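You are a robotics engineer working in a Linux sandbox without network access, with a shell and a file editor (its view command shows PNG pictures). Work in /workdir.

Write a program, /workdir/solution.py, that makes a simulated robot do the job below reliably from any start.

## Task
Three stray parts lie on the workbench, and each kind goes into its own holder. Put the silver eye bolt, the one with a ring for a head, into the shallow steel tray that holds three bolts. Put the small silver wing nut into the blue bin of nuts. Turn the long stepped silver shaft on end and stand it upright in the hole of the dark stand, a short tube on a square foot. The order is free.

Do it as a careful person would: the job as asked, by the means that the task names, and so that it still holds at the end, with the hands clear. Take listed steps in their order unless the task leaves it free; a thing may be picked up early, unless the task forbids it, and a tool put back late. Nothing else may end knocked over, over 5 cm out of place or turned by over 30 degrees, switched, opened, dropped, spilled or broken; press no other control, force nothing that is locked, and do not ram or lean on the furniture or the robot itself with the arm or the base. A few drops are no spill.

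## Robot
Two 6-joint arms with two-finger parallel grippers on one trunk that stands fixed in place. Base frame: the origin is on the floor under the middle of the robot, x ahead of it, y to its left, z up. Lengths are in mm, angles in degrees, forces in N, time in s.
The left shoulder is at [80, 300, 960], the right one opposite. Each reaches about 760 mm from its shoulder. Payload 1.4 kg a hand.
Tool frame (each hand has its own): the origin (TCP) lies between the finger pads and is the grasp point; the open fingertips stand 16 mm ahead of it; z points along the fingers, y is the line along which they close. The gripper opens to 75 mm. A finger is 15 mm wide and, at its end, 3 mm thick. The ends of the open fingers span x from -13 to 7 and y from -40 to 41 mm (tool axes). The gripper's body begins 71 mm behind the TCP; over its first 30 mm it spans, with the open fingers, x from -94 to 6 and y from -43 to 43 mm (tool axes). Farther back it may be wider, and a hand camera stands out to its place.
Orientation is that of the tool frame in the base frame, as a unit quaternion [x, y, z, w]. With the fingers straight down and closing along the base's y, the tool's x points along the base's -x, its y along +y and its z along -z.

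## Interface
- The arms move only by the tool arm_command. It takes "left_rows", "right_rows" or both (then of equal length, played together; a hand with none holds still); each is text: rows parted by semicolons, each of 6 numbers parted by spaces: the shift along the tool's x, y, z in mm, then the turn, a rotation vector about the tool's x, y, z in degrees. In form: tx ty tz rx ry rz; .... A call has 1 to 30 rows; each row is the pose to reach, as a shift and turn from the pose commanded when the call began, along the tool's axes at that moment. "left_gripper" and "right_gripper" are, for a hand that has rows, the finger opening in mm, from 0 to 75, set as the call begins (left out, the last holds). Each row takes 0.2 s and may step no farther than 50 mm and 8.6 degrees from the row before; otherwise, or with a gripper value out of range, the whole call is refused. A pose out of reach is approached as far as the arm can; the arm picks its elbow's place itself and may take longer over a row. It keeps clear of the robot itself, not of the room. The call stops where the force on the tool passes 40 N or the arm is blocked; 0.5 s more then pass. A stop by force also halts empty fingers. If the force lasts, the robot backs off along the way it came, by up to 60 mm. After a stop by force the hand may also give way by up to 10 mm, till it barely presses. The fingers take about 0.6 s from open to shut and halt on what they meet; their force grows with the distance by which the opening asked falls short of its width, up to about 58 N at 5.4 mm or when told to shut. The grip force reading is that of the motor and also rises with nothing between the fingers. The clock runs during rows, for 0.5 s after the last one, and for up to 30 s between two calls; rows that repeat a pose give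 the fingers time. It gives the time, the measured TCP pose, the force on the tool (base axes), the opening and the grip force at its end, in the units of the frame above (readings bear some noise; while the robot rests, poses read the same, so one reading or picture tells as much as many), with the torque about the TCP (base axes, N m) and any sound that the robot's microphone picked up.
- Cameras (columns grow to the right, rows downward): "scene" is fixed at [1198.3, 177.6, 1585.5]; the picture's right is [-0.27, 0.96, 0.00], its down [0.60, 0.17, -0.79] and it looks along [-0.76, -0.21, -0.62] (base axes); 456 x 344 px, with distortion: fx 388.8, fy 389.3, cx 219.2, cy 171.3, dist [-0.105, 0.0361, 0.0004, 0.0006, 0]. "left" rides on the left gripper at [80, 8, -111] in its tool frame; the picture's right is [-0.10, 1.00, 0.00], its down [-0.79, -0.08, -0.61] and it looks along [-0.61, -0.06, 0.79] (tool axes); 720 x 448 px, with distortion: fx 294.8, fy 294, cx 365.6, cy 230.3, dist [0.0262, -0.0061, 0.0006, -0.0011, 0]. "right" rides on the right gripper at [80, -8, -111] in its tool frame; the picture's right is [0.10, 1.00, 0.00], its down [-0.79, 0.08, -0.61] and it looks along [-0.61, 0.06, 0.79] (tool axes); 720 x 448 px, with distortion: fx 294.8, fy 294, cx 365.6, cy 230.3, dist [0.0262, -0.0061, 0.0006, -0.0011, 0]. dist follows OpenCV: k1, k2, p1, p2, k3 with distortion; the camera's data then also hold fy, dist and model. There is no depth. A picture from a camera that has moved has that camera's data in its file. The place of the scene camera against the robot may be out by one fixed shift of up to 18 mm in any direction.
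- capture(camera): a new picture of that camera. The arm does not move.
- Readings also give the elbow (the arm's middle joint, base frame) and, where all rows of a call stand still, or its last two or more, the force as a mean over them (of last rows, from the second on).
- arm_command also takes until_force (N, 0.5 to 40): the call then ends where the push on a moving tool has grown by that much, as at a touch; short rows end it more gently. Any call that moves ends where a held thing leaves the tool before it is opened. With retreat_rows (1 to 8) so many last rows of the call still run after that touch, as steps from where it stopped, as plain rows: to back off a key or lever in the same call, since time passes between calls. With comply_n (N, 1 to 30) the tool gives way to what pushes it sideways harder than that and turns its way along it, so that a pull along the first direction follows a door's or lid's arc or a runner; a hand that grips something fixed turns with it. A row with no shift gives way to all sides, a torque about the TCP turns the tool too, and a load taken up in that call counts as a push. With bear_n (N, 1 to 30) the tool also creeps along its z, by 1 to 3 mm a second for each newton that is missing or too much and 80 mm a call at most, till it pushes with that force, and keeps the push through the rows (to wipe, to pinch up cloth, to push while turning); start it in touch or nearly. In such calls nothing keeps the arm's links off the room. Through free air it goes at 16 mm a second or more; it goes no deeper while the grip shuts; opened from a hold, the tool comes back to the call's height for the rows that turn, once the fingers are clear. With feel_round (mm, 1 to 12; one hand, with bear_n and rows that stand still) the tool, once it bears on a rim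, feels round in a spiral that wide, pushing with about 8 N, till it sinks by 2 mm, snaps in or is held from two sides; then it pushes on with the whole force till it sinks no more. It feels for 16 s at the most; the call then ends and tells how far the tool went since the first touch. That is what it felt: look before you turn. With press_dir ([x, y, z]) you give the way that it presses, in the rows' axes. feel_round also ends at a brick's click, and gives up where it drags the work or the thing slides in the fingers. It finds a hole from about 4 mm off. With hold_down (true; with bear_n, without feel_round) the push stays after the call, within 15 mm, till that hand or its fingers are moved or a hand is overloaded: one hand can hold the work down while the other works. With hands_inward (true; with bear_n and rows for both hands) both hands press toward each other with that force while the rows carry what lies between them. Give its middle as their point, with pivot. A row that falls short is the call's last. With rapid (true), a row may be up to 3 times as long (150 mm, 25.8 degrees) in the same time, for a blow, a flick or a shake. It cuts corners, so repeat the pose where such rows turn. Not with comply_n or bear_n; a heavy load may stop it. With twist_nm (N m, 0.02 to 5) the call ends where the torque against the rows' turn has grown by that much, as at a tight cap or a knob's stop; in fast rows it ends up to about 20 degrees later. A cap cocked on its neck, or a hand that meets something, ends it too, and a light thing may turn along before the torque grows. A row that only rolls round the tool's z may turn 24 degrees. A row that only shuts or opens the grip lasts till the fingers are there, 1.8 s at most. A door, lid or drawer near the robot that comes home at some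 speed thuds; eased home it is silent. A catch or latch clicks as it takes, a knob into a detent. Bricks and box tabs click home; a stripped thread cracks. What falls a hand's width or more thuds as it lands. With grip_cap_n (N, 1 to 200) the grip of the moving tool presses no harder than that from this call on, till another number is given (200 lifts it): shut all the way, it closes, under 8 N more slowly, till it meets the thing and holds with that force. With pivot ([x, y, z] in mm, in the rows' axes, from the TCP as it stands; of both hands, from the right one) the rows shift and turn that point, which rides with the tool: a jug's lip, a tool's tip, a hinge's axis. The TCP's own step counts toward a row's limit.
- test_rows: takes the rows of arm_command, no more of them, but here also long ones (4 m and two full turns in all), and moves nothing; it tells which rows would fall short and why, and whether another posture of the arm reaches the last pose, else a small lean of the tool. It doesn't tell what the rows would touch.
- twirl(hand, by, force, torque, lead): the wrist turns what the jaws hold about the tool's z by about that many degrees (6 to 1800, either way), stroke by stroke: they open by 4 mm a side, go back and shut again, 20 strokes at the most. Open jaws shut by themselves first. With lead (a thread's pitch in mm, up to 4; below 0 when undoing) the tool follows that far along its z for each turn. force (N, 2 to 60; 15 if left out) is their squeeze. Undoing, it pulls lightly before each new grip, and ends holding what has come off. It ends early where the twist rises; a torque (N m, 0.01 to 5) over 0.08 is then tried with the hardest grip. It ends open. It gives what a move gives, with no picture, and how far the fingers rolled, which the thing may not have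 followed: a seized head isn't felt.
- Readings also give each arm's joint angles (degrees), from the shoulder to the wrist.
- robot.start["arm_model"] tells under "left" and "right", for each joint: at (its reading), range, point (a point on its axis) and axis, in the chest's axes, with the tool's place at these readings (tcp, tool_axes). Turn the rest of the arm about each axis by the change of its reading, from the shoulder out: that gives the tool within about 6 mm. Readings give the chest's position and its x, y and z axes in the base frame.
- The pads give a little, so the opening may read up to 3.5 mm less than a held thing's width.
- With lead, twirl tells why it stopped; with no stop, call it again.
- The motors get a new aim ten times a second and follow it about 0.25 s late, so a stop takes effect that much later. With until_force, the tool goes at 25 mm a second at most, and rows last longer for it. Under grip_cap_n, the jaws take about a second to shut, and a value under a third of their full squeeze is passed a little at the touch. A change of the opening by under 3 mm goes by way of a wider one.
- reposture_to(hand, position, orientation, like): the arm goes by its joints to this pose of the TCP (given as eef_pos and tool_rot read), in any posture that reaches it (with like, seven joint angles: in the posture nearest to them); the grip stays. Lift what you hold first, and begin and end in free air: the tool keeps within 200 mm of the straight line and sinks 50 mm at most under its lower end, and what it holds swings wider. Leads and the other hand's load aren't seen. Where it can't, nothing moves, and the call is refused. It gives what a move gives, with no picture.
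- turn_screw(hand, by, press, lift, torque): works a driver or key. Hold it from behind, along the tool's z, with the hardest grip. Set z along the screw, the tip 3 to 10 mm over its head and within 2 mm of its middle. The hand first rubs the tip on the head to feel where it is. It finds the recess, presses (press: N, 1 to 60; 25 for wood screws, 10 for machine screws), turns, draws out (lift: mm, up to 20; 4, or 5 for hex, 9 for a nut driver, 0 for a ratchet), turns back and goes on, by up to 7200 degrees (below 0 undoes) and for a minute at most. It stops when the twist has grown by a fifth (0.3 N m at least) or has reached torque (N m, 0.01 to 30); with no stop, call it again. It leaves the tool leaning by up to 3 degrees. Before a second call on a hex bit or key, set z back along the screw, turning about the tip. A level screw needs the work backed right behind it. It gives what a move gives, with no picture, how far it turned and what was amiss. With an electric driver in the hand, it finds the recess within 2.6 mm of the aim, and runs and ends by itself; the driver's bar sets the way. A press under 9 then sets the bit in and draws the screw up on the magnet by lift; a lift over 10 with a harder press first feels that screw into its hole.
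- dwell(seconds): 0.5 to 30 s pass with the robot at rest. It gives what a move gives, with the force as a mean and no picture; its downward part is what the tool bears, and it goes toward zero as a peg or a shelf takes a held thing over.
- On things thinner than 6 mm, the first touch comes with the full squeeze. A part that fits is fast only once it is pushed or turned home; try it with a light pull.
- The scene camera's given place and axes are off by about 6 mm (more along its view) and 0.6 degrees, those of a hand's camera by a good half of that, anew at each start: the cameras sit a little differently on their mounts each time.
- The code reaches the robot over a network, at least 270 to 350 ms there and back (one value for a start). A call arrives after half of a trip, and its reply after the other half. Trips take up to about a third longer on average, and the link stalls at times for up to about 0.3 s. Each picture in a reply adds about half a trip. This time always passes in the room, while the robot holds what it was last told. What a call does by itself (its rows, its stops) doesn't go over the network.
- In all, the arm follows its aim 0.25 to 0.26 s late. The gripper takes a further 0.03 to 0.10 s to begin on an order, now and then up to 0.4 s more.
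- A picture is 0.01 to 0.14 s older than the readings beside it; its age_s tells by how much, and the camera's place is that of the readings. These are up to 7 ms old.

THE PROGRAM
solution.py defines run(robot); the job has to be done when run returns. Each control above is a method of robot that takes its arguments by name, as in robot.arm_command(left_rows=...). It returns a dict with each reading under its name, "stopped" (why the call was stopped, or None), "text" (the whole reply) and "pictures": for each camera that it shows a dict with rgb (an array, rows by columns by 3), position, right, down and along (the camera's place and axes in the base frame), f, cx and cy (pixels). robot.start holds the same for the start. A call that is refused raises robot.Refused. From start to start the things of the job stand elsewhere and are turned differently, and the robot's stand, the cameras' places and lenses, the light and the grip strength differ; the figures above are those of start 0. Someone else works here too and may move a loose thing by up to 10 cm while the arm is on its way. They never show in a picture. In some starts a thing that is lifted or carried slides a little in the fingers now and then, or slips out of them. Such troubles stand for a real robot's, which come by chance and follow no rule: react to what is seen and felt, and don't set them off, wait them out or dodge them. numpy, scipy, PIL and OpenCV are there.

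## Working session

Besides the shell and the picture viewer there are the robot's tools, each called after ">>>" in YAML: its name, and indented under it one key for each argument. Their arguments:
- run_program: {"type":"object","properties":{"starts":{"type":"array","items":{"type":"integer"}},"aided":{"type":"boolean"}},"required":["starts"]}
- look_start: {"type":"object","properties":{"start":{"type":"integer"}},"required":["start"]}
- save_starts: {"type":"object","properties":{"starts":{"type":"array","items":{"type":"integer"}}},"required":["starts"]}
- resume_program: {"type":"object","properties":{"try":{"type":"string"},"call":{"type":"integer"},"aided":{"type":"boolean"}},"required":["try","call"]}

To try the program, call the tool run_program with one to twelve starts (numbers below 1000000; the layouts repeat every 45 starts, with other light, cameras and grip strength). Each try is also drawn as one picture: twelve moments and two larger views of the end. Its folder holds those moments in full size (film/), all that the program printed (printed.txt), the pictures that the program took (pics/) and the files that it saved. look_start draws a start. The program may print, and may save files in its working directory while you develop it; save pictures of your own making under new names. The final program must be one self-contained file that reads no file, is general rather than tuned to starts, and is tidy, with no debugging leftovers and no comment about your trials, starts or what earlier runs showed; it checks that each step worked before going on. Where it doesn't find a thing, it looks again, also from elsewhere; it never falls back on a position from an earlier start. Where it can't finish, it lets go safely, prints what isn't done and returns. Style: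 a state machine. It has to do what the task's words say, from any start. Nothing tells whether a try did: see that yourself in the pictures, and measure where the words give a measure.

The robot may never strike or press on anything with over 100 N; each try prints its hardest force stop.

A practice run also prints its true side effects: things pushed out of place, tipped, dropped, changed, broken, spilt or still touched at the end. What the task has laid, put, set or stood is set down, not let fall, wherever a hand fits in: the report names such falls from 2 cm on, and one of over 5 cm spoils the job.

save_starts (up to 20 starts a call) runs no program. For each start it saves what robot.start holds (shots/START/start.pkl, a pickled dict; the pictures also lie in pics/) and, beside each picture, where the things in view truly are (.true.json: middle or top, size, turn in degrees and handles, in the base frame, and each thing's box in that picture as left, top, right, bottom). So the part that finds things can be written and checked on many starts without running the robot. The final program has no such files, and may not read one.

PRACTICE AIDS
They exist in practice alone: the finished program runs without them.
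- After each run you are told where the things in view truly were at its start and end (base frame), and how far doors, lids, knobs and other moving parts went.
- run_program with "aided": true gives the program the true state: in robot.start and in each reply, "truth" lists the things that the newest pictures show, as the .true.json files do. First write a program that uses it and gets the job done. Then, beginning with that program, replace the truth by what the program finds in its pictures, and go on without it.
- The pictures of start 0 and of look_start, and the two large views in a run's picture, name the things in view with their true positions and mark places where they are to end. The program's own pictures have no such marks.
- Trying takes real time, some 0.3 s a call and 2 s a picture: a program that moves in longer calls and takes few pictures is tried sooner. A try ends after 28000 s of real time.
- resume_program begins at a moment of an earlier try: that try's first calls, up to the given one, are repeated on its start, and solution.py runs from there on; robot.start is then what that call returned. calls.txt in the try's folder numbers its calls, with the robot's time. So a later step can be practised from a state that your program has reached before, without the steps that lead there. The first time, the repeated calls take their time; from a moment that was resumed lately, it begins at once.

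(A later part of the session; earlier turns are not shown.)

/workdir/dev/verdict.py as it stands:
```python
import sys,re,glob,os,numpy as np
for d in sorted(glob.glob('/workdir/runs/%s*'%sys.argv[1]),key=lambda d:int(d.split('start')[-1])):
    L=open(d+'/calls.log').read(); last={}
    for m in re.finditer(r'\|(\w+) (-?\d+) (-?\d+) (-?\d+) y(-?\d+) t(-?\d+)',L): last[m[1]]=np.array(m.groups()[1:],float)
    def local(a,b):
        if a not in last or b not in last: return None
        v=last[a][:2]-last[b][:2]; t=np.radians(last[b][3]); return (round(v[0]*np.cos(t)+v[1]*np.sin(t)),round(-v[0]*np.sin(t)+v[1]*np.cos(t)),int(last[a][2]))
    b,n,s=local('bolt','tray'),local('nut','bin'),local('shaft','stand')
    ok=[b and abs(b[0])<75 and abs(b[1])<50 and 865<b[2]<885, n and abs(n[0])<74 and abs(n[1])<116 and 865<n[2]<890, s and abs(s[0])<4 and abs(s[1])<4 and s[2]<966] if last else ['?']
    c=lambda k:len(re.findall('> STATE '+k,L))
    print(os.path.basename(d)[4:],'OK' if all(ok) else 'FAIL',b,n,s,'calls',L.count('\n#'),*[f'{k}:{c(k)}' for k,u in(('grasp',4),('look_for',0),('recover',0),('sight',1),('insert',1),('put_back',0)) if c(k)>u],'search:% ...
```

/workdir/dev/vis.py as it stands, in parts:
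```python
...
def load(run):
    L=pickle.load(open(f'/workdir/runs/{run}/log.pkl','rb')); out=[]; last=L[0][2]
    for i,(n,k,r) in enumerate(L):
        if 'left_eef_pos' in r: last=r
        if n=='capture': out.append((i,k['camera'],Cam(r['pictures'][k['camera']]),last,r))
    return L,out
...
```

```bash
cd /workdir && python dev/verdict.py 029 && grep -n '^> ' runs/029_start71/calls.log | sed -n 1,200p | cut -c1-170 | grep -v -E 'peek|near|touch' | head -120
```

```text
start71 OK (45, 1, 868) (-57, -78, 869) (-1, 2, 963) calls 324 grasp:6 insert:2 search:2 drops ['10', '27']  
start74 OK (46, -2, 868) (-24, -7, 874) (0, 1, 963) calls 271 grasp:6 look_for:1 recover:1 search:7 drops ['6', '5']  TRACE
start75 OK (41, -1, 868) (-26, -12, 875) (0, -1, 963) calls 248 grasp:7 search:0 drops ['8', '11']  
start76 OK (49, 2, 868) (-36, -88, 874) (-1, -1, 963) calls 227 grasp:5 look_for:1 search:1 drops ['3', '1']  
start78 OK (41, -5, 868) (-25, -8, 874) (1, 1, 963) calls 168 search:0 drops ['6', '9']  
start79 OK (39, -6, 868) (30, 68, 874) (0, 0, 963) calls 230 grasp:6 look_for:1 search:1 drops ['9', '2']  
start80 OK (42, -1, 868) (-34, -10, 873) (0, 1, 963) calls 256 insert:3 search:0 drops ['8', '8']  
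start81 OK (42, 1, 868) (-19, -12, 875) (-2, 1, 963) calls 199 search:0 drops ['4', '12']  
start82 OK (37, -3, 868) (46, 50, 874) (-2, 0, 963) calls 200 grasp:5 look_for:1 search:1 drops ['9', '7']  
start83 OK (48, 0, 868) (32, -92, 874) (0, -1, 963) calls 174 search:0 drops ['8', '4']  
start84 OK (49, 3, 868) (38, 56, 874) (-1, 0, 963) calls 213 search:0 drops ['4', '4']  
start90 OK (45, -3, 868) (-24, 100, 870) (-1, 0, 963) calls 259 grasp:5 look_for:1 insert:3 search:1 drops ['4', '10']  
1:> STATE rise None
4:> STATE survey None
5:> route [0. 0. 0. 0. 0. 0. 0. 0. 0. 0. 0. 0.] [ 40.   62.  502.5] [ 40.   62.  502.5] [ 40.  62. 509.]
6:> route [0. 0. 0. 0. 0. 0. 0. 0. 0. 0. 0. 0.] [ 40.   62.  502.5] [ 40.   62.  502.5] [ 40.  62. 509.]
8:> route [0. 0. 0. 0. 0. 0. 0. 0. 0. 0. 0. 0.] [ 40.   62.  497.9] [ 40.   62.  501.2] [ 40.   62.  498.6]
9:> route [0. 0. 0. 0. 0. 0. 0. 0. 0. 0. 0. 0.] [ 40.   62.  497.9] [ 40.   62.  501.2] [ 40.   62.  498.6]
12:> route [0. 0. 0. 0. 0. 0. 0. 0. 0. 0. 0. 0.] [ 40.   62.  325.6] [ 40.   62.  499.9] [ 40.   62.  325.6]
13:> route [0. 0. 0. 0. 0. 0. 0. 0. 0. 0. 0. 0.] [ 40.   62.  325.6] [ 40.   62.  499.9] [ 40.   62.  325.6]
16:> route [0. 0. 0. 0. 0. 0. 0. 0. 0. 0. 0. 0.] [ 40.   62.  326.2] [ 40.   62.  326.2] [ 40.   62.  338.3]
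17:> route [0. 0. 0. 0. 0. 0. 0. 0. 0. 0. 0. 0.] [ 40.   62.  326.2] [ 40.   62.  326.2] [ 40.   62.  338.3]
20:> route [0. 0. 0. 0. 0. 0. 0. 0. 0. 0. 0. 0.] [ 40.   62.  338.1] [ 40.   62.  338.1] [ 40.   62.  427.8]
21:> route [0. 0. 0. 0. 0. 0. 0. 0. 0. 0. 0. 0.] [ 40.   62.  338.1] [ 40.   62.  338.1] [ 40.   62.  427.8]
24:> route [0. 0. 0. 0. 0. 0. 0. 0. 0. 0. 0. 0.] [ 40.   62.  427.4] [ 40.   62.  427.4] [ 40.  62. 509.]
25:> route [0. 0. 0. 0. 0. 0. 0. 0. 0. 0. 0. 0.] [ 40.   62.  427.4] [ 40.   62.  427.4] [ 40.  62. 509.]
27:> route [0. 0. 0. 0. 0. 0. 0. 0. 0. 0. 0. 0.] [ 40.   62.  498.7] [ 40.  62. 509.] [ 40.   62.  498.7]
28:> route [0. 0. 0. 0. 0. 0. 0. 0. 0. 0. 0. 0.] [ 40.   62.  498.7] [ 40.  62. 509.] [ 40.   62.  498.7]
31:> route [0. 0. 0. 0. 0. 0. 0. 0. 0. 0. 0. 0.] [ 40.   62.  325.6] [ 40.   62.  497.4] [ 40.   62.  325.6]
32:> route [0. 0. 0. 0. 0. 0. 0. 0. 0. 0. 0. 0.] [ 40.   62.  325.6] [ 40.   62.  497.4] [ 40.   62.  325.6]
35:> route [0. 0. 0. 0. 0. 0. 0. 0. 0. 0. 0. 0.] [ 40.  62. 325.] [ 40.  62. 325.] [ 40.   62.  340.1]
36:> route [0. 0. 0. 0. 0. 0. 0. 0. 0. 0. 0. 0.] [ 40.  62. 325.] [ 40.  62. 325.] [ 40.   62.  340.1]
39:> route [0. 0. 0. 0. 0. 0. 0. 0. 0. 0. 0. 0.] [ 40.   62.  339.8] [ 40.   62.  339.8] [ 40.   62.  427.7]
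40:> route [0. 0. 0. 0. 0. 0. 0. 0. 0. 0. 0. 0.] [ 40.   62.  339.8] [ 40.   62.  339.8] [ 40.   62.  427.7]
43:> route [0. 0. 0. 0. 0. 0. 0. 0. 0. 0. 0. 0.] [ 40.   62.  427.8] [ 40.   62.  427.8] [ 40.  62. 509.]
44:> route [0. 0. 0. 0. 0. 0. 0. 0. 0. 0. 0. 0.] [ 40.   62.  427.8] [ 40.   62.  427.8] [ 40.  62. 509.]
47:> found <734.5 -138.3 860 y-175 m0.44 v8> 0.49 <733.5 -141.6 860 y5 m0.38 v9> 0.49
48:> search bin <734.5 -138.3 860 y-175 m0.44 v8>
49:> found <700.9 69.0 860 y50 m0.48 v8> 0.65 <700.9 69.0 860 y50 m0.48 v8> 0.31
50:> search stand <700.9 69.0 860 y50 m0.48 v8>
51:> found <668.8 198.9 860 y-0 m0.47 v8> 0.64 <668.9 198.8 860 y-0 m0.47 v8> 0.51
52:> search tray <668.8 198.9 860 y-0 m0.47 v8>
53:> found <580.6 176.2 876 y-90 m0.33 v8> 0.60 <580.5 181.5 876 y90 m0.25 v8> 0.59
54:> search shaft <580.6 176.2 876 y-90 m0.33 v8>
55:> found <563.0 59.4 864 y-0 m0.40 v6> 0.76 <563.0 59.4 864 y0 m0.40 v6> 0.51
56:> search eye bolt <563.0 59.4 864 y-0 m0.40 v6>
57:> found <566.0 -5.4 867 y170 m0.32 v5> 0.74 <566.0 -5.4 867 y-10 m0.32 v5> 0.73
58:> search wing nut <566.0 -5.4 867 y170 m0.32 v5>
59:> STATE choose None
60:> STATE plan eye bolt
62:> unmoved tray <671.9 195.7 860 y-1 m0.39 v1> <671.9 195.6 860 y-0 m0.38 v1> 0.22
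63:> unmoved bin <736.7 -140.5 860 y-175 m0.53 v1> <736.7 -140.5 860 y-175 m0.53 v1> 0.14
64:> unmoved stand <701.5 68.4 860 y50 m0.40 v1> <701.5 68.5 860 y51 m0.40 v1> 0.48
65:> direct left [ 22.  -37.9  28.2   0.    0.   39.8  -6.7  51.8  53.4 -27.8  -9.4] 10.69
66:> shift left 1.96 left [  0.    0.4  31.5   0.    0.   35.4 -30.1 -22. ] 4.63
67:> STATE approach eye bolt
68:> route [0. 0. 0. 0. 0. 0. 0. 0. 0. 0. 0. 0.] [ 40.   58.6 236.8] [ 40.  62. 509.] [ 40.   58.6 236.8]
69:> route [0. 0. 0. 0. 0. 0. 0. 0. 0. 0. 0. 0.] [ 40.   58.6 236.8] [ 40.  62. 509.] [ 40.   58.6 236.8]
72:> confirm eye bolt <562.8 59.5 864 y-0 m0.40 v5> <562.8 59.3 864 y-1 m0.41 v1> 0.42
73:> STATE grasp eye bolt
90:> width 30.10
91:> STATE lift eye bolt
93:> STATE set_aside eye bolt
94:> route [0. 0. 0. 0. 0. 0. 0. 0. 0. 0. 0. 0.] [ 34.   58.7 264.7] [ 34.   59.1 264.7] [ 39.6  59.5 265.1]
95:> route [0. 0. 0. 0. 0. 0. 0. 0. 0. 0. 0. 0.] [ 34.   58.7 264.7] [ 34.   59.1 264.7] [ 39.6  59.5 265.1]
105:> STATE let_lie eye bolt
112:> route [0. 0. 0. 0. 0. 0. 0. 0. 0. 0. 0. 0.] [ 35.6  54.2 253.3] [ 40.   62.  253.3] [ 35.6  62.  295.3]
113:> route [0. 0. 0. 0. 0. 0. 0. 0. 0. 0. 0. 0.] [ 35.6  54.2 253.3] [ 40.   62.  253.3] [ 35.6  62.  295.3]
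117:> lies <602.5 31.5 864 y-21 m0.37 v3>
118:> STATE plan eye bolt
120:> unmoved tray <672.5 195.3 860 y-0 m0.38 v1> <672.0 195.4 860 y-1 m0.39 v1> 0.67
121:> unmoved bin <736.2 -141.0 860 y-175 m0.53 v1> <736.2 -141.0 860 y-175 m0.53 v1> 0.07
122:> unmoved stand <701.4 68.0 860 y50 m0.40 v1> <701.7 68.1 860 y50 m0.41 v1> 0.76
123:> direct left [  5.5 -10.2  38.    0.    0.   39.1  -6.8  57.7  51.6 -25.7 -11.7] 2.66
124:> STATE approach eye bolt
125:> route [0. 0. 0. 0. 0. 0. 0. 0. 0. 0. 0. 0.] [ 35.6  52.9 295. ] [ 35.6  62.  295. ] [ 40.   60.5 310.1]
126:> route [0. 0. 0. 0. 0. 0. 0. 0. 0. 0. 0. 0.] [ 35.6  52.9 295. ] [ 35.6  62.  295. ] [ 40.   60.5 310.1]
129:> confirm eye bolt <602.8 31.4 864 y-21 m0.37 v3> <601.5 29.7 864 y-20 m0.41 v1> 2.67
130:> STATE grasp eye bolt
144:> width 6.20
145:> STATE lift eye bolt
147:> STATE carry eye bolt
148:> place [ 39.2  -6.7  59.1  48.4 -26.4 -13.4] 1.51
149:> route [ 0. -4.  0.  0.  0.  0.  0. -4.  0.  0.  0.  0.] [ 30.8  52.4 299.7] [ 33.5  58.  308.6] [ 30.8  52.4 402.6]
150:> route [ 0. -4.  0.  0.  0.  0.  0. -4.  0.  0.  0.  0.] [ 30.8  52.4 299.7] [ 33.5  58.  308.6] [ 30.8  52.4 402.6]
154:> unmoved tray <670.7 195.6 860 y-0 m0.38 v1> <670.0 194.4 860 y-0 m0.30 v1> 1.46
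155:> STATE lay eye bolt
156:> place [ 39.2  -6.7  59.   48.6 -26.3 -13.9] 1.51
166:> drop 10.01
170:> STATE check_box eye bolt
172:> route [ 0. -4.  0.  0.  0.  0.  0. -4.  0.  0.  0.  0.] [ 30.8  45.6 400.6] [ 30.8  45.6 402.2] [ 34.9  54.4 455.9]
173:> route [ 0. -4.  0.  0.  0.  0.  0. -4.  0.  0.  0.  0.] [ 30.8  45.6 400.6] [ 30.8  45.6 402.2] [ 34.9  54.4 455.9]
176:> lies in [709.2 191.8 876. ] <712.4 191.2 866 y72 m0.28 v1> <653.9 216.5 866 y160 m0.27 v1> <683.8 172.7 866 y-176 m0.22 v1>
177:> STATE choose eye bolt
178:> STATE plan wing nut
180:> unmoved tray <671.1 195.7 860 y-0 m0.38 v1> <670.2 196.9 860 y-0 m0.32 v1> 1.64
181:> unmoved bin <735.8 -140.6 860 y-175 m0.53 v1> <735.9 -140.7 860 y-175 m0.53 v1> 0.28
182:> unmoved stand <700.6 68.4 860 y51 m0.40 v1> <700.7 68.5 860 y50 m0.40 v1> 0.35
183:> draw 31.53 [ 18.4 179.8  58.4  -3.4   0.  -32.1  -7.7  19. ] 8.69
184:> STATE approach wing nut
185:> route [0. 0. 0. 0. 0. 0. 0. 0. 0. 0. 0. 0.] [ 35.4  54.8 433. ] [ 35.4  54.8 456. ] [ 40.  62. 509.]
186:> route [0. 0. 0. 0. 0. 0. 0. 0. 0. 0. 0. 0.] [ 35.4  54.8 433. ] [ 35.4  54.8 456. ] [ 40.  62. 509.]
188:> route [0. 0. 0. 0. 0. 0. 0. 0. 0. 0. 0. 0.] [ 39.8  62.  492.1] [ 40.  62. 509.] [ 40.   62.  492.1]
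189:> route [0. 0. 0. 0. 0. 0. 0. 0. 0. 0. 0. 0.] [ 39.8  62.  492.1] [ 40.  62. 509.] [ 40.   62.  492.1]
193:> unmoved bin <735.8 -140.6 860 y-175 m0.53 v1> <735.8 -140.5 860 y-175 m0.52 v1> 0.08
194:> STATE grasp wing nut
211:> width 2.80
212:> STATE drag wing nut
215:> drag [ 0.  -4.1 -6.9 -1.6  0.2  0.9]
217:> drag [-0.4 -2.8 -5.6 -1.8  0.2  0.6]
218:> STATE let_lie wing nut
225:> route [0. 0. 0. 0. 0. 0. 0. 0. 0. 0. 0. 0.] [ 40.   62.  290.3] [ 40.  62. 509.] [ 40.   62.  290.3]
226:> route [0. 0. 0. 0. 0. 0. 0. 0. 0. 0. 0. 0.] [ 40.   62.  290.3] [ 40.  62. 509.] [ 40.   62.  290.3]
230:> lies <705.8 -144.6 860 y-156 m0.48 v3>
231:> STATE plan wing nut
233:> unmoved tray <671.1 195.8 860 y-0 m0.38 v1> <671.1 195.9 860 y-0 m0.38 v1> 0.14
234:> unmoved bin <708.8 -144.4 860 y-157 m0.50 v1> <708.8 -144.3 860 y-157 m0.50 v1> 0.03
235:> unmoved stand <700.8 68.6 860 y51 m0.40 v1> <700.9 68.8 860 y51 m0.38 v1> 0.27
236:> direct right [  0.  186.4  40.1   0.    0.  -47.2 -69.6 -14.8  54.8  20.5  28. ] 8.23
237:> STATE approach wing nut
238:> route [ 0.  0.  0.  0.  0.  0.  0. -9.  0.  0.  0.  0.] [ 40.   60.5 204. ] [ 40.   62.  290.4] [ 40.   60.5 204. ]
239:> route [ 0.  0.  0.  0.  0.  0.  0. -9.  0.  0.  0.  0.] [ 40.   60.5 204. ] [ 40.   62.  290.4] [ 40.   60.5 204. ]
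242:> confirm wing nut <565.9 -4.9 867 y170 m0.32 v5> <565.0 -4.0 867 y162 m0.24 v1> 3.43
243:> STATE grasp wing nut
252:> width 11.40
253:> STATE lift wing nut
255:> STATE carry wing nut
256:> place [-46.9 -68.3 -14.5  55.3  19.4  27.3] 7.15
257:> route [ 0. -4.  0.  0.  0.  0.  0.  0.  0.  0.  0.  0.] [ 25.6  55.2 228.6] [ 38.   55.2 229. ] [ 25.6  62.  336.7]
258:> route [ 0. -4.  0.  0.  0.  0.  0.  0.  0.  0.  0.  0.] [ 25.6  55.2 228.6] [ 38.   55.2 229. ] [ 25.6  62.  336.7]
262:> unmoved bin <709.5 -143.9 860 y-157 m0.50 v1> <709.1 -143.3 860 y-157 m0.47 v1> 0.91
263:> STATE lay wing nut
```

View /workdir/runs/029_start71/film.png

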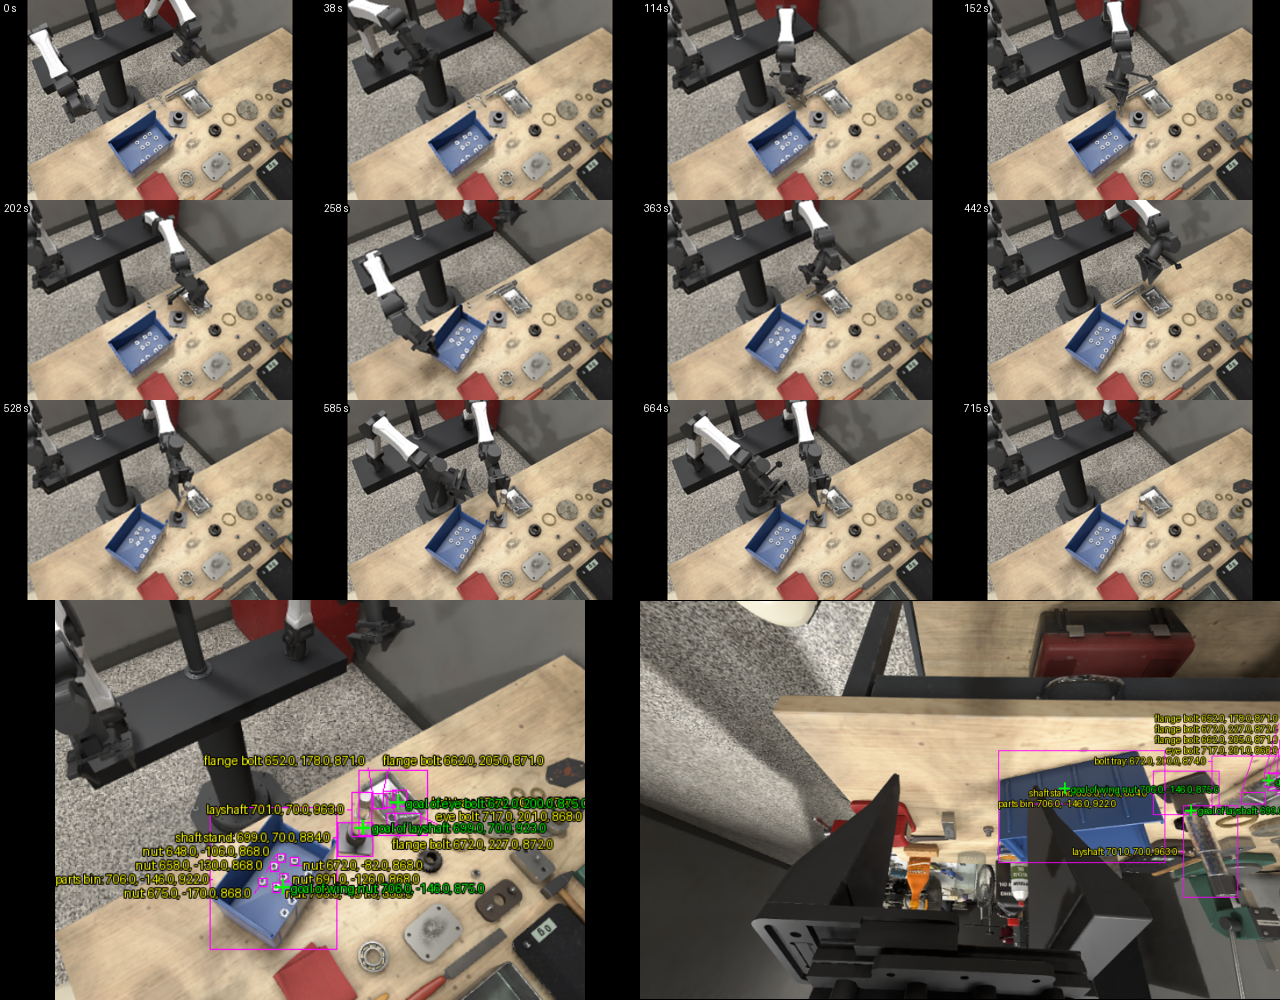

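```bash
cd /workdir && cat src/50_plan.py
```

```text
# ---------------------------------------------------------------- planning

@dataclass(eq=False)
class Pinch:
    """How a thing may be gripped across the x axis of a site on it, and which grips suit its job best.

    A choice of grip holds the place along that axis, heading, tilt, bank and how far the tool stays back.
    The fields give the opening before and the widths in the grip, the limits of the choice, and an extra cost.
    """
    opening: float
    widths: tuple
    along: tuple
    bite: float
    askew: float
    bank: float = 0.0
    back: float = 0.0
    ideals: tuple = ((8, 0, 28, 0, 0), (8, 180, 28, 0, 0), (8, 0, 44, 0, 0), (8, 180, 44, 0, 0))
    site: Frame = Frame()
    risk: float = 0.0

    @property
    def ranges(self):
        return [self.along, (-90, 270), (-35, 50), (-self.bank, self.bank), (0, self.back)]

    @property
    def loose(self):
        return self.widths[1] + 6


PINCHES = {
    "eye bolt": Pinch(40, (4, 10), (5, 22), 12, 27),
    "wing nut": Pinch(44, (7, 16), (0, 0), 9, 32),
    "shaft": Pinch(46, (23, 38), (-8, 3), 1, 2, 10, 7, (
        (2, 180, -8, 0, 0), (2, 180, -8, -3, 0), (-2, 180, -3, -2, 4), (-8, 180, 6, -2, 7), (-8, 180, -1, -2, 7)))}
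SHIFT_PINCHES = {
    "eye bolt": [PINCHES["eye bolt"], Pinch(24, (4, 10), (0, 30), 12, 15, 25, risk=3)]
    + [Pinch(50, (27, 36), (0, 0), 12, 8, site=Frame((-26.3, 0, 0), turn(2, yaw)), risk=2) for yaw in (-30, 0, 30)],
    "wing nut": [PINCHES["wing nut"], Pinch(24, (7, 16), (0, 0), 9, 12, 25, risk=3),
                 Pinch(56, (30, 43), (0, 0), 9, 8, site=Frame(axes=turn(2, 90)), risk=3)],
    "shaft": [PINCHES["shaft"], Pinch(42, (21, 28), (58, 80), 2, 3, 15)],
    "bin": [Pinch(44, (1, 8), (-half, half), 6, 3, 3, site=Frame((x, y, 113), turn(2, yaw)))
            for x, y, yaw, half in ((0, 114, 0, 48), (72, 0, 90, 85), (-72, 0, 90, 85))]}
HOLDERS = {"eye bolt": "tray", "wing nut": "bin", "shaft": "stand"}
GRIP, REST = np.s_[..., :5], np.s_[..., 5:]
HOLE_BOTTOM, HOLE_DEPTH, HOLE_PLAY = 8.0, 40.0, 2.6
MOST_SLIDE, SAFE_LEAN, MOST_LEAN = 17.0, 9.0, 14.0
SOUND, HOPELESS = 8.0, 40.0


def attitude(heading, tilt, bank=0.0):
    """Axes of a tool that points down, tilted towards a heading and banked about it."""
    return turn(2, heading) @ turn(0, bank) @ turn(1, 180 - tilt)


def lowest_tip(tools, opening):
    tips = np.array([(x, side * (opening / 2 + 2), 16) for x in (-8, 5.5) for side in (1, -1)])
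    return tools.place(tips)[..., 2].min(-1)


def raised(frames, heights):
    return frames.shifted(np.multiply.outer(heights, UP))


def shortfall(value, wanted, unit):
    return (np.maximum(wanted - value, 0) / unit) ** 2


def upright(stand, heading, height, lean=0.0):
    """Poses of the shaft with its round end at a height over the bottom of the stand's hole, leant to the heading."""
    hole = Frame(stand.pose.origin, turn(2, heading) @ turn(1, 90 + lean))
    return raised(hole, HOLE_BOTTOM + height) @ SHAFT_FOOT.inverse()


def seating(choice):
    """Heading, way left to slide and lean of the shaft as it is let go; the more it leans, the less deep it gets."""
    lean = np.clip(choice[..., 2], 0, MOST_LEAN)
    rest = np.maximum(np.clip(choice[..., 1], 0, MOST_SLIDE), HOLE_DEPTH - HOLE_PLAY / np.radians(lean + 0.01))
    return choice[..., 0], rest, lean


def grip_poses(thing, pinch, choice):
    """Tool poses for choices of grip, the thing as it then lies in the tool, and the cost of each."""
    along, heading, tilt, bank, back = np.moveaxis(choice, -1, 0)
    along, back = np.clip(along, *pinch.along), np.clip(back, 0, pinch.back)
    bank = np.clip(bank, -pinch.bank, pinch.bank)
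    straight = np.round(heading / 180) * 180
    middle = np.stack(np.broadcast_arrays(along, *thing.shape.centre[1:]), -1)
    behind = Frame(np.multiply.outer(-pinch.bite - back, UP))
    tools = [thing.pose @ pinch.site @ Frame(middle, attitude(angle, tilt, bank)) @ behind
             for angle in (heading, straight)]
    rise = np.maximum(thing.pose.origin[..., 2] - lowest_tip(tools[0], pinch.opening), 0)
    cost = ((heading - straight) / pinch.askew) ** 4 + (tilt / 42) ** 4
    cost += (rise / 4) ** 2 + (bank / 15) ** 2 + (back / 8) ** 2 + pinch.risk
    return raised(tools[0], rise), Thing(thing.shape, raised(tools[1], rise).inverse() @ thing.pose), cost


class Planner:
    """Rates and chooses the poses and paths of one arm among the things and the other arm.

    Paths and viewpoints also keep above a floor: the bench, or the top of things whose place is not known.
    """

    def __init__(self, arm, things, other_arm, bench, floor):
        self.arm, self.other_arm, self.bench, self.floor = arm, other_arm, bench, floor
        self.obstacles = [Thing(replace(thing.shape, solids=thing.shape.solids[1:]), thing.pose)
                          if thing.shape in CONTENTS else thing for thing in things]
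        self.random = np.random.default_rng(0)

    def gaps(self, middles, radii):
        """Distances of balls from the nearest thing, as far as they are small."""
        low = middles[..., 2] - radii < BENCH + 240
        points = middles[low]
        nearest = np.full(len(points), 80.0)
        for thing in self.obstacles:
            near = np.flatnonzero(abs(points[:, 0] - thing.pose.origin[0]) < thing.shape.reach + 45)
            near = near[abs(points[near, 1] - thing.pose.origin[1]) < thing.shape.reach + 45]
            nearest[near] = np.minimum(nearest[near], thing.distance(points[near]))
        gaps = np.full(low.shape, 80.0)
        gaps[low] = nearest
        return gaps - radii

    def strain(self, tools):
        return shortfall(self.arm.slack(tools), 7, 2.2)

    def cost(self, tools, opening, loads=()):
        """Cost of working poses, with loads given as balls, for nearness to things and to the joints' limits."""
        cost = self.strain(tools)
        fair = cost < 12
        middles, radii = self.arm.balls(tools[fair], opening)
        gaps = [np.minimum(self.gaps(middles, radii), middles[..., 2] - BENCH - radii + 14 * (radii < 5))]
        gaps = np.concatenate(gaps + [self.gaps(places[fair], sizes) for places, sizes in loads], -1)
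        crowding = shortfall(gaps, 11, 4) + 3 * np.maximum(3 - gaps, 0)
        cost[fair] += np.minimum((crowding ** 3).sum(-1) ** (1 / 3), 100)
        return cost + 100 * ~fair

    def clearances(self, tools, opening, held=None):
        """Least distances of the arm and its load from the things, from the floor and from the other arm."""
        middles, radii = self.arm.balls(tools, opening, held)
        floor = np.where(middles[..., 0] + radii > AREA[0], self.floor, BENCH)
        stout, (others, sizes) = (radii > 10) | (radii < 2), self.other_arm
        between = [(length(middles[..., stout, :] - other) - radii[stout]).min(-1) - size - 15
                   for other, size in zip(others, sizes) if not 2 <= size <= 10]
        over_floor = middles[..., 2] - floor - radii
        return np.array([self.gaps(middles, radii).min(-1), over_floor.min(-1), np.min(between, 0)])

    def scatter(self, ranges, count):
        low, high = np.array(ranges, float).T
        return self.random.uniform(low, high, (count, len(low))), (high - low) / 9

    def taking(self, part, pinch, choice):
        tools, held, cost = grip_poses(part, pinch, choice)
        tips = Arm.HAND[Arm.HAND[:, 3] < 3]
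        *closing, (places, radii) = [(tools.place(tips[:, :3] + np.outer(tips[:, 4], (0, width, 0))), tips[:, 3])
                                     for width in np.linspace(pinch.widths[0], pinch.opening, 4)]
        cost += shortfall((part.distance(places) - radii).min(-1), 7, 1.5)
        return tools, held, cost + self.cost(tools, pinch.opening, closing)

    def laying(self, held, box, choice):
        """Tool poses that lay a held part into a box, for choices of x, y, heading, tilt, bank and fall."""
        shape, opening = held.shape, PINCHES[held.shape.name].loose
        x, y = np.clip(choice[:, :2], 15 - box.shape.floor[:2], box.shape.floor[:2] - 15).T
        heading, tilt, bank, fall = choice[:, 2:].T
        floor = box.pose.origin[2] + box.shape.floor[2]
        tools = Frame(box.pose.place(np.c_[x, y, x * 0]), attitude(heading, tilt, bank))
        tools = tools.shifted(tools.origin - held.at(tools).centre)
        middles, radii = held.at(tools).balls
        lowest = np.minimum(lowest_tip(tools, opening) + 2, (middles[..., 2] - radii).min(-1))
        tools = raised(tools, floor + np.maximum(fall, 0) - lowest)
        part = held.at(tools)
        drop = part.centre[:, 2] - floor - shape.centre[2]
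        flat = Frame(part.centre - np.outer(drop, UP), turn(2, part.pose.yaw)) @ Frame(-np.array(shape.centre))
        cost = shortfall(-drop, 0, 14) + (bank / 45) ** 2
        return tools, cost + self.cost(tools, opening, [part.balls, Thing(shape, flat).balls])

    def standing(self, held, stand, choice):
        """Tool poses that stand the held shaft in its hole, for choices of seating."""
        heading, rest, lean = seating(choice)
        tools = upright(stand, heading, rest, lean) @ held.pose.inverse()
        hover = raised(tools, HOLE_DEPTH + 10 - rest)
        cost = rest / 8 + lean / 3 + (lean / 5) ** 2 + shortfall(SAFE_LEAN, lean, 2.2)
        cost += (self.arm.joints(tools)[:, 4] / 60) ** 2
        return tools, cost + self.cost(tools, PINCHES["shaft"].opening) + self.strain(hover)

    def placing(self, held, holder, choice):
        """Tool poses that put a held part into its holder, and their cost."""
        return (self.standing if holder.shape is STAND else self.laying)(held, holder, choice)

    def place_choices(self, holder):
        if holder.shape is STAND:
            return self.scatter([(0, 360), (-10, MOST_SLIDE), (-SAFE_LEAN, MOST_LEAN + 1)], 6000)
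        x, y = holder.shape.floor[:2] - 15
        return self.scatter([(-x, x), (-y, y), (-130, 130), (-25, 60), (-40, 40), (-20, 40)], 15000)

    def place(self, held, holder, near=None):
        """The best choice for putting a held part into its holder, anywhere or near a given one, and its cost."""
        tries, spread = self.place_choices(holder)
        if near is not None:
            tries, spread = near + self.random.standard_normal((300, len(near))) * spread / 6, spread / 4
        return evolve(lambda choice: self.placing(held, holder, choice)[1], tries, spread, 9, 20, 20)

    def grips(self, thing, pinch):
        """A hundred promising choices of grip, the best first, their spread and their least cost."""
        tries, spread = self.scatter(pinch.ranges, 4000)
        tries[:, 1] = np.round(tries[:, 1] / 180) * 180 + self.random.normal(0, pinch.askew, len(tries))
        spread[1] = pinch.askew / 2
        costs = self.taking(thing, pinch, tries)[2]
        return tries[np.argsort(costs)[:100]], spread, costs.min()

    def ideals(self, part, holder):
        """The ideal grips on a part, each with the cost of putting the part so held into its holder."""
        pinch = PINCHES[part.shape.name]
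        grips = np.array(pinch.ideals, float)
        return [(grip, self.place(grip_poses(part, pinch, grip)[1], holder)[1]) for grip in grips]

    def job(self, part, holder):
        """The best choices of grip and of place for bringing a part to its holder, and their cost."""
        pinch = PINCHES[part.shape.name]

        def whole(choice):
            held, cost = self.taking(part, pinch, choice[GRIP])[1:]
            torque = part.shape.weight * (choice[:, 0] - part.shape.centre[0])
            return cost + (torque / 60) ** 2 + self.placing(held, holder, choice[REST])[1]

        grips, grip_spread, least = self.grips(part, pinch)
        if least > HOPELESS:
            return None, np.inf
        places, spread = self.place_choices(holder)
        which = np.arange(len(places)) % len(grips)
        held, costs = self.taking(part, pinch, grips)[1:]
        costs = costs[which] + self.placing(Thing(part.shape, held.pose[which]), holder, places)[1]
        tries = np.c_[grips[which], places][np.argsort(costs)[:40]]
        return evolve(whole, tries, np.r_[grip_spread, spread], 11, 30, 20)

    def pinches(self, part):
        """The two best ways of gripping a part in order to shift it."""
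        return sorted(SHIFT_PINCHES[part.shape.name], key=lambda pinch: self.grips(part, pinch)[2])[:2]

    def shift(self, part, pinch, taker, ideals):
        """The best choices of grip and of x, y and yaw for moving a part to where the taker grips it well."""
        dragged, final = part.shape is SHAFT, PINCHES[part.shape.name]
        least_rest = min(rest for grip, rest in ideals)
        ideals = [(grip, rest - least_rest) for grip, rest in ideals if rest < least_rest + 4]

        def whole(choice):
            held, cost = self.taking(part, pinch, choice[GRIP])[1:]
            there = Thing(part.shape, slide(part.pose, choice[REST]))
            cost += self.cost(there.pose @ held.pose.inverse(), pinch.opening, [there.balls])
            cost += np.min([taker.taking(there, final, np.tile(grip, (len(choice), 1)))[2] + rest
                            for grip, rest in ideals], 0)
            margin = self.bench.margin(there.balls[0]).min(-1)
            cost += shortfall(margin, 25 if dragged else 35, 8) + shortfall(margin, 14, 0.5)
            for share in (0.25, 0.5, 0.75) if dragged else ():
                passing = Thing(part.shape, slide(part.pose, choice[REST] * share))
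                cost += shortfall(self.gaps(*passing.balls).min(-1), 0, 1)
            return cost + length(choice[REST] * (1, 1, 2)) / (40 if dragged else 200)

        grips, grip_spread, least = self.grips(part, pinch)
        if least > HOPELESS:
            return None, np.inf
        most = np.array((90, 120, 50) if dragged else (150, 220, 90))
        moves, spread = self.scatter(np.c_[-most, most], 2000)
        moves *= self.random.uniform(0.2, 1, (len(moves), 1))
        tries = np.c_[grips[np.arange(len(moves)) % len(grips)], moves]
        return evolve(whole, tries, np.r_[grip_spread, spread], 9, 15, 20)

    def draw(self, box, pinch, move):
        """The best choice of grip for sliding a box by x, y and yaw, and its cost."""
        there = Thing(box.shape, slide(box.pose, move))

        def whole(choice):
            tools, held, cost = self.taking(box, pinch, choice)
            middles, radii = self.arm.balls(tools, pinch.opening)
            cost += shortfall((box.distance(middles) - radii).min(-1), 10, 3)
            return cost + self.cost(there.pose @ held.pose.inverse(), pinch.opening)

        choice, cost = evolve(whole, *self.grips(box, pinch)[:2], 8)
        return np.r_[choice, move], cost + shortfall(self.gaps(*there.balls).min(), 5, 2)

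    def way_out(self, tool, opening, held, height):
        """Tool poses from a working pose up by a height, along the roomiest of several ways.

        A load is kept from the bench's edge, the farther the higher it is, in case it slips.
        """
        back, lean, inward = table((0, 0.4, 0.8), (0, 0.06, 0.12, 0.2), (0, 0.5, 1) if held else (0,))
        steps = np.linspace(0, height, 9)[:, None, None]
        outward = (tool.origin - self.arm.base) * (1, 1, 0)
        backward = tool.axes[:, 2] * (1, 1, 0) / min(tool.axes[2, 2], -0.5)
        way = UP + np.outer(back, backward) + np.outer(inward, (1, 0, 0))
        swing = steps * np.outer(lean, np.cross(outward / length(outward), UP))
        tools = Frame(tool.origin + steps * way, spin(swing.reshape(-1, 3)).reshape(9, -1, 3, 3) @ tool.axes)
        cost = self.cost(tools, opening, [held.at(tools).balls] if held else [])
        if held and not held.shape.weight:
            cost += shortfall(held.at(tools).centre[..., 0] - self.bench.edge, 25 + steps[..., 0], 25)
        return tools[:, np.argmin(cost.mean(0) + lean + 0.2 * abs(back - 0.4) + 0.4 * inward)]

    def route(self, start, end, opening, held):
        """Corners of a path between two joint vectors, and whether it is clear.

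        It is lifted at the shoulder as far as is needed, and takes other detours where that is not enough.
        """
        def corners(detours):
            path = np.tile([start, start, end, end], (len(detours), 1, 1))
            low = np.minimum(self.arm.limits[:, 0] + 5, path[:, 1:3])
            high = np.maximum(self.arm.limits[:, 1] - 5, path[:, 1:3])
            path[:, 1:3] = np.clip(path[:, 1:3] + detours.reshape(-1, 2, 6), low, high)
            return path

        def survey(detours):
            path = corners(detours)
            legs = travel_between(path[:, :-1], path[:, 1:]) + 1e-6
            run = np.linspace(0, legs.sum(-1), 33)[..., None] - legs.cumsum(-1) + legs
            q = start + (np.clip(run / legs, 0, 1)[..., None] * np.diff(path, axis=1)).sum(-2)
            return self.clearances(self.arm.true_tool(q), opening, held), legs.sum(-1)

        def cost(detours):
            gaps, way = survey(detours)
            return (shortfall(gaps, 35, 8) + shortfall(gaps, 15, 1)).sum(0).mean(0) * (1 + way / 200) + way / 300

        def is_clear(detour, wanted):
            gaps = survey(detour[None])[0][..., 0]
            log("route", detour, gaps.min(1), gaps[:, 0], gaps[:, -1])
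            return all(gaps.min(1) > np.minimum(gaps[:, [0, -1]].min(1) - 3, wanted))

        tries = np.zeros((36, 12))
        tries[:, 1], tries[:, 7] = table(*[(0, -4, -9, -15, -22, -30)] * 2)
        detour = tries[cost(tries).argmin()]
        if not is_clear(detour, 20):
            spread = np.tile((12, 10, 15, 25, 20, 35), 2)
            tries = np.vstack([tries, detour + self.random.standard_normal((150, 12)) * spread])
            detour = evolve(cost, tries, spread / 2, 5, 6, 15)[0]
        return corners(detour[None])[0, 1:], is_clear(detour, 6)

    def viewpoint(self, start, points, distance, slope, earlier):
        """A tool pose near a start from which the camera sees some points, and its cost.

        The view is about that far and steep, and unlike the earlier ones.
        """
        middle = points.mean(0)

        def cameras(choice):
            bearing, steep, far, roll, up, side = choice.T
            sight = turn(2, bearing) @ turn(1, 90 + steep)
            aside = turn(2, roll) @ turn(0, -np.clip(up, 12, 26)) @ turn(1, np.clip(side, -25, 25))
            return Frame(middle - sight[..., 2] * far[:, None], sight @ aside)

        def cost(choice):
            camera = cameras(choice)
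            tools = camera @ self.arm.seat().inverse()
            cost = self.strain(tools) + ((choice[:, 1] - slope) / 25) ** 2 + ((choice[:, 2] - distance) / 80) ** 2
            cost += travel_between(start, self.arm.joints(tools)) / 500
            sight = (camera.origin - middle) / abs(choice[:, 2:3])
            for view in earlier:
                before = view.camera.origin - middle
                cost += 5 * np.exp(4 * (sight @ before / length(before) - 1))
            fair = np.argsort(cost)[:400]
            eyes = camera.origin[fair, None]
            hidden = np.any([thing.hides(points + 0 * eyes, eyes) & (thing.distance(points) > 1)
                             for thing in self.obstacles], 0).mean(-1)
            others, sizes = self.other_arm
            beside = length(np.cross(others - middle, sight[fair, None])) - sizes
            hidden += np.any((beside < 10) & (sight[fair] @ (others - middle).T > 45), -1)
            cost[fair] += 15 * hidden + shortfall(self.clearances(tools[fair], OPEN).min(0), 35, 6) - 1000
            return cost + 1000

        ranges = [(-130, 130), (10, 88), (distance - 50, distance + 150), (-180, 180), (12, 26), (-25, 25)]
        tries, spread = self.scatter(ranges, 8000)
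        choice, least = evolve(cost, tries, spread / 2, 4, 8, 20)
        return cameras(choice[None])[0] @ self.arm.seat().inverse(), least
```

```bash
cd /workdir && ls runs | grep -E 'start(32|17|62|107|152|77|26)$'; ls dev; cat dev/data.py; python - <<E
import json,glob,numpy as np
for n in range(40):
    f=glob.glob(f'/workdir/shots/{n}/pics/*scene.true.json')
    if not f: continue
    d=json.load(open(f[0]))
    L=d if isinstance(d,list) else d.get('things',d)
    for t in L:
        if 'stand' in t.get('name',''):
            m=t.get('middle') or t.get('top')
            print(n,m,round(np.hypot(m[0]-80,m[1]-300)),round(np.hypot(m[0]-80,m[1]+300)))
E
```

```text
014_start32
015_start17
015_start26
015_start32
016_start32
017_start32
018_start17
018_start26
018_start32
019_start26
022_start17
023_start62
025_start17
026_start17
027_start107
027_start152
__pycache__
ba.py
cal.py
cm.py
config.py
core.py
data.py
dls.py
dls2.py
ed.py
edge.py
errfit.py
errfit2.py
ex.py
f.py
falsefind.py
ff2.py
flip.py
gr.py
held.py
held2.py
jl.py
kin.py
lg
meas.py
mont.py
pl.py
plans.py
proxy.py
py
raise.py
reg.py
resume.py
rs
smoke.py
src_024
st
sync.py
tail.py
verdict.py
vis.py
import sys,pickle,json,os,glob,time; sys.path.insert(0,'/workdir/dev')
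from core import *
np.set_printoptions(precision=1,suppress=True,linewidth=200)
NAMES={'eye bolt':'bolt','wing nut':'nut','layshaft':'shaft','bolt tray':'tray','parts bin':'bin','shaft stand':'stand'}
def truth(n,all=False):
    out={}; rest=[]
    for f in sorted(glob.glob(f'/workdir/shots/{n%45}/pics/*.true.json')):
        for t in json.load(open(f))['things']:
            if t['name'] in NAMES: out[NAMES[t['name']]]=(*t['centre'][:2],t['yaw'])
            else: rest.append(t)
    if 'shaft' in out: out['shaft']=(out['shaft'][0],out['shaft'][1],-90)
    return (out,rest) if all else out
def survey(run,upto=None,verbose=False):
    L=pickle.load(open(f'/workdir/runs/{run}/log.pkl','rb')); st=L[0][2]
    arms={s:Arm(st,s) for s in SIDES}; pic=st['pictures']['scene']; cal=Calibration(arms.values(),View(pic,camera_frame(pic))); last=st; views=[cal.scene]
    for n,k,r in L[1:upto]:
        if n!='capture':
            if 'left_eef_pos' in r: last=r
            continue
        c=k['camera']
        if c=='scene': views.append(View(r['pictures'][c],cal.scene.camera)); continue
        a=arms[c]; q=a.joints(a.read(last)); v=View(r['pictures'][c],a.true_tool(q)@a.seat(),a,q); t=time.time(); cal.add(v,last[c+'_gripper_width']>74); views.append(v)
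        if verbose: print(c,v.tied,round(time.time()-t,1))
    for v in views:
        if v.arm is None: v.camera=cal.scene.camera
        elif not v.tied: v.camera=v.arm.true_tool(v.q)@v.arm.seat()
    return cal,views
def cached(run):
    f=f'/tmp/cache_{run}.pkl'
    if not os.path.exists(f):
        cal,views=survey(run); pickle.dump([(v.arm.side if v.arm else 'scene',dict(rgb=v.rgb,f=v.focal[0],fy=v.focal[1],cx=v.middle[0],cy=v.middle[1],dist=v.lens),v.camera.origin.copy(),v.camera.axes.copy(),v.tied,v.arm,v.q) for v in views],open(f,'wb'))
    out=[]
    for s,p,o,a,t,arm,q in pickle.load(open(f,'rb')):
        v=View(p,Frame(o,a),arm,q,[arm.balls(Frame(o,a)@arm.seat().inverse(),75)] if arm else []); v.tied=t; v.name=s; out.append(v)
    return out
def crop(v,point,mm,px=200,img=None,marks=()):
    """upright, look-at crop"""
    z=np.array(point)-v.camera.origin; d=length(z); z=z/d; x=np.cross(z,UP); x/=length(x); y=np.cross(z,x)
    g=(np.arange(px)-px/2+.5)*mm/px; P=point+g[None,:,None]*x+g[:,None,None]*y
    im=cv2.remap(v.rgb if img is None else img,v.project(P).astype(np.float32),None,cv2.INTER_CUBIC); im=np.ascontiguousarray(im[...,::-1])
    for pts,col in marks:
        r=np.reshape(pts,(-1,3))-v.camera.origin; u=np.c_[r@x,r@y]/(r@z)[:,None]*d*px/mm+px/2
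        for a,b in u: cv2.circle(im,(int(a),int(b)),1 if px>250 else 0,col,-1)
    return im
def sees(v,p):
    u=v.project(np.array(p,float)); return 5<u[0]<v.size[0]-5 and 5<u[1]<(v.size[1]-5 if v.arm is None else 300)
def grid(ims,cols,out='/tmp/m.png'):
    ims=list(ims)
    while len(ims)%cols: ims.append(ims[0]*0)
    cv2.imwrite(out,np.vstack([np.hstack(ims[i:i+cols]) for i in range(0,len(ims),cols)]))
SH=dict(bin=BIN,stand=STAND,tray=TRAY,shaft=SHAFT,bolt=BOLT,nut=NUT)
def found(n): return {k:Thing(s,Frame(*p)) for (k,s),p in zip(SH.items(),pickle.load(open('/tmp/found.pkl','rb'))[n])}
def world(n):
    tr,rest=truth(n,True); T={SH[k].name:Thing(SH[k],on_bench(*tr[k])) for k in SH if k in tr}
    t=T['tray'].pose.origin; T['shaft']=Thing(SHAFT,on_bench(t[0]-91,t[1]-20,-90))
    C=[Thing(FLANGE_BOLT,on_bench(t[0]+a,t[1]+b,0,2)) for a,b in((-19,-27),(-9,0),(1,27))]
    rng=np.random.default_rng(n)
    C+=[Thing(HEX_NUT,T['bin'].pose@Frame((x+rng.uniform(-6,6),y+rng.uniform(-6,6),4))) for x,y in [(a,b) for a in(-45,0,45) for b in(-80,-45,-10)]+[(-45,25)]]
    st=pickle.load(open(f'/workdir/shots/{n}/start.pkl','rb'))
    return T,C,{s:Arm(st,s) for s in SIDES}
def ck(run,pat='*_choose',idx=0):
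    import core
    f=sorted(glob.glob(f'/workdir/runs/{run}/ck/{pat}.pkl'))[idx]; d=dict(vars(core)); d.update({'P:'+k:v for k,v in PINCHES.items()}); d['PROXY']=None
    class U(pickle.Unpickler):
        def persistent_load(s,k): return np.load(k)['arr_0'] if k.startswith('/') else d[k]
    j=U(open(f,'rb')).load()[0]
    if not hasattr(j.world.bench,'edge'):
        k=U(open(sorted(glob.glob(f'/workdir/runs/{run}/ck/*_choose.pkl'))[0],'rb')).load()[0]
        j.world.bench=Bench(k.world.views[:9],k.world.things.values())
    return j
def sh(a): return 'None' if a is None else f"<{a.centre[0]:.1f} {a.centre[1]:.1f} y{a.pose.yaw:.0f} m{a.match:.2f} v{len(a.views)}>"Traceback (most recent call last):
  File "<stdin>", line 10, in <module>
TypeError: 'NoneType' object is not subscriptable
```

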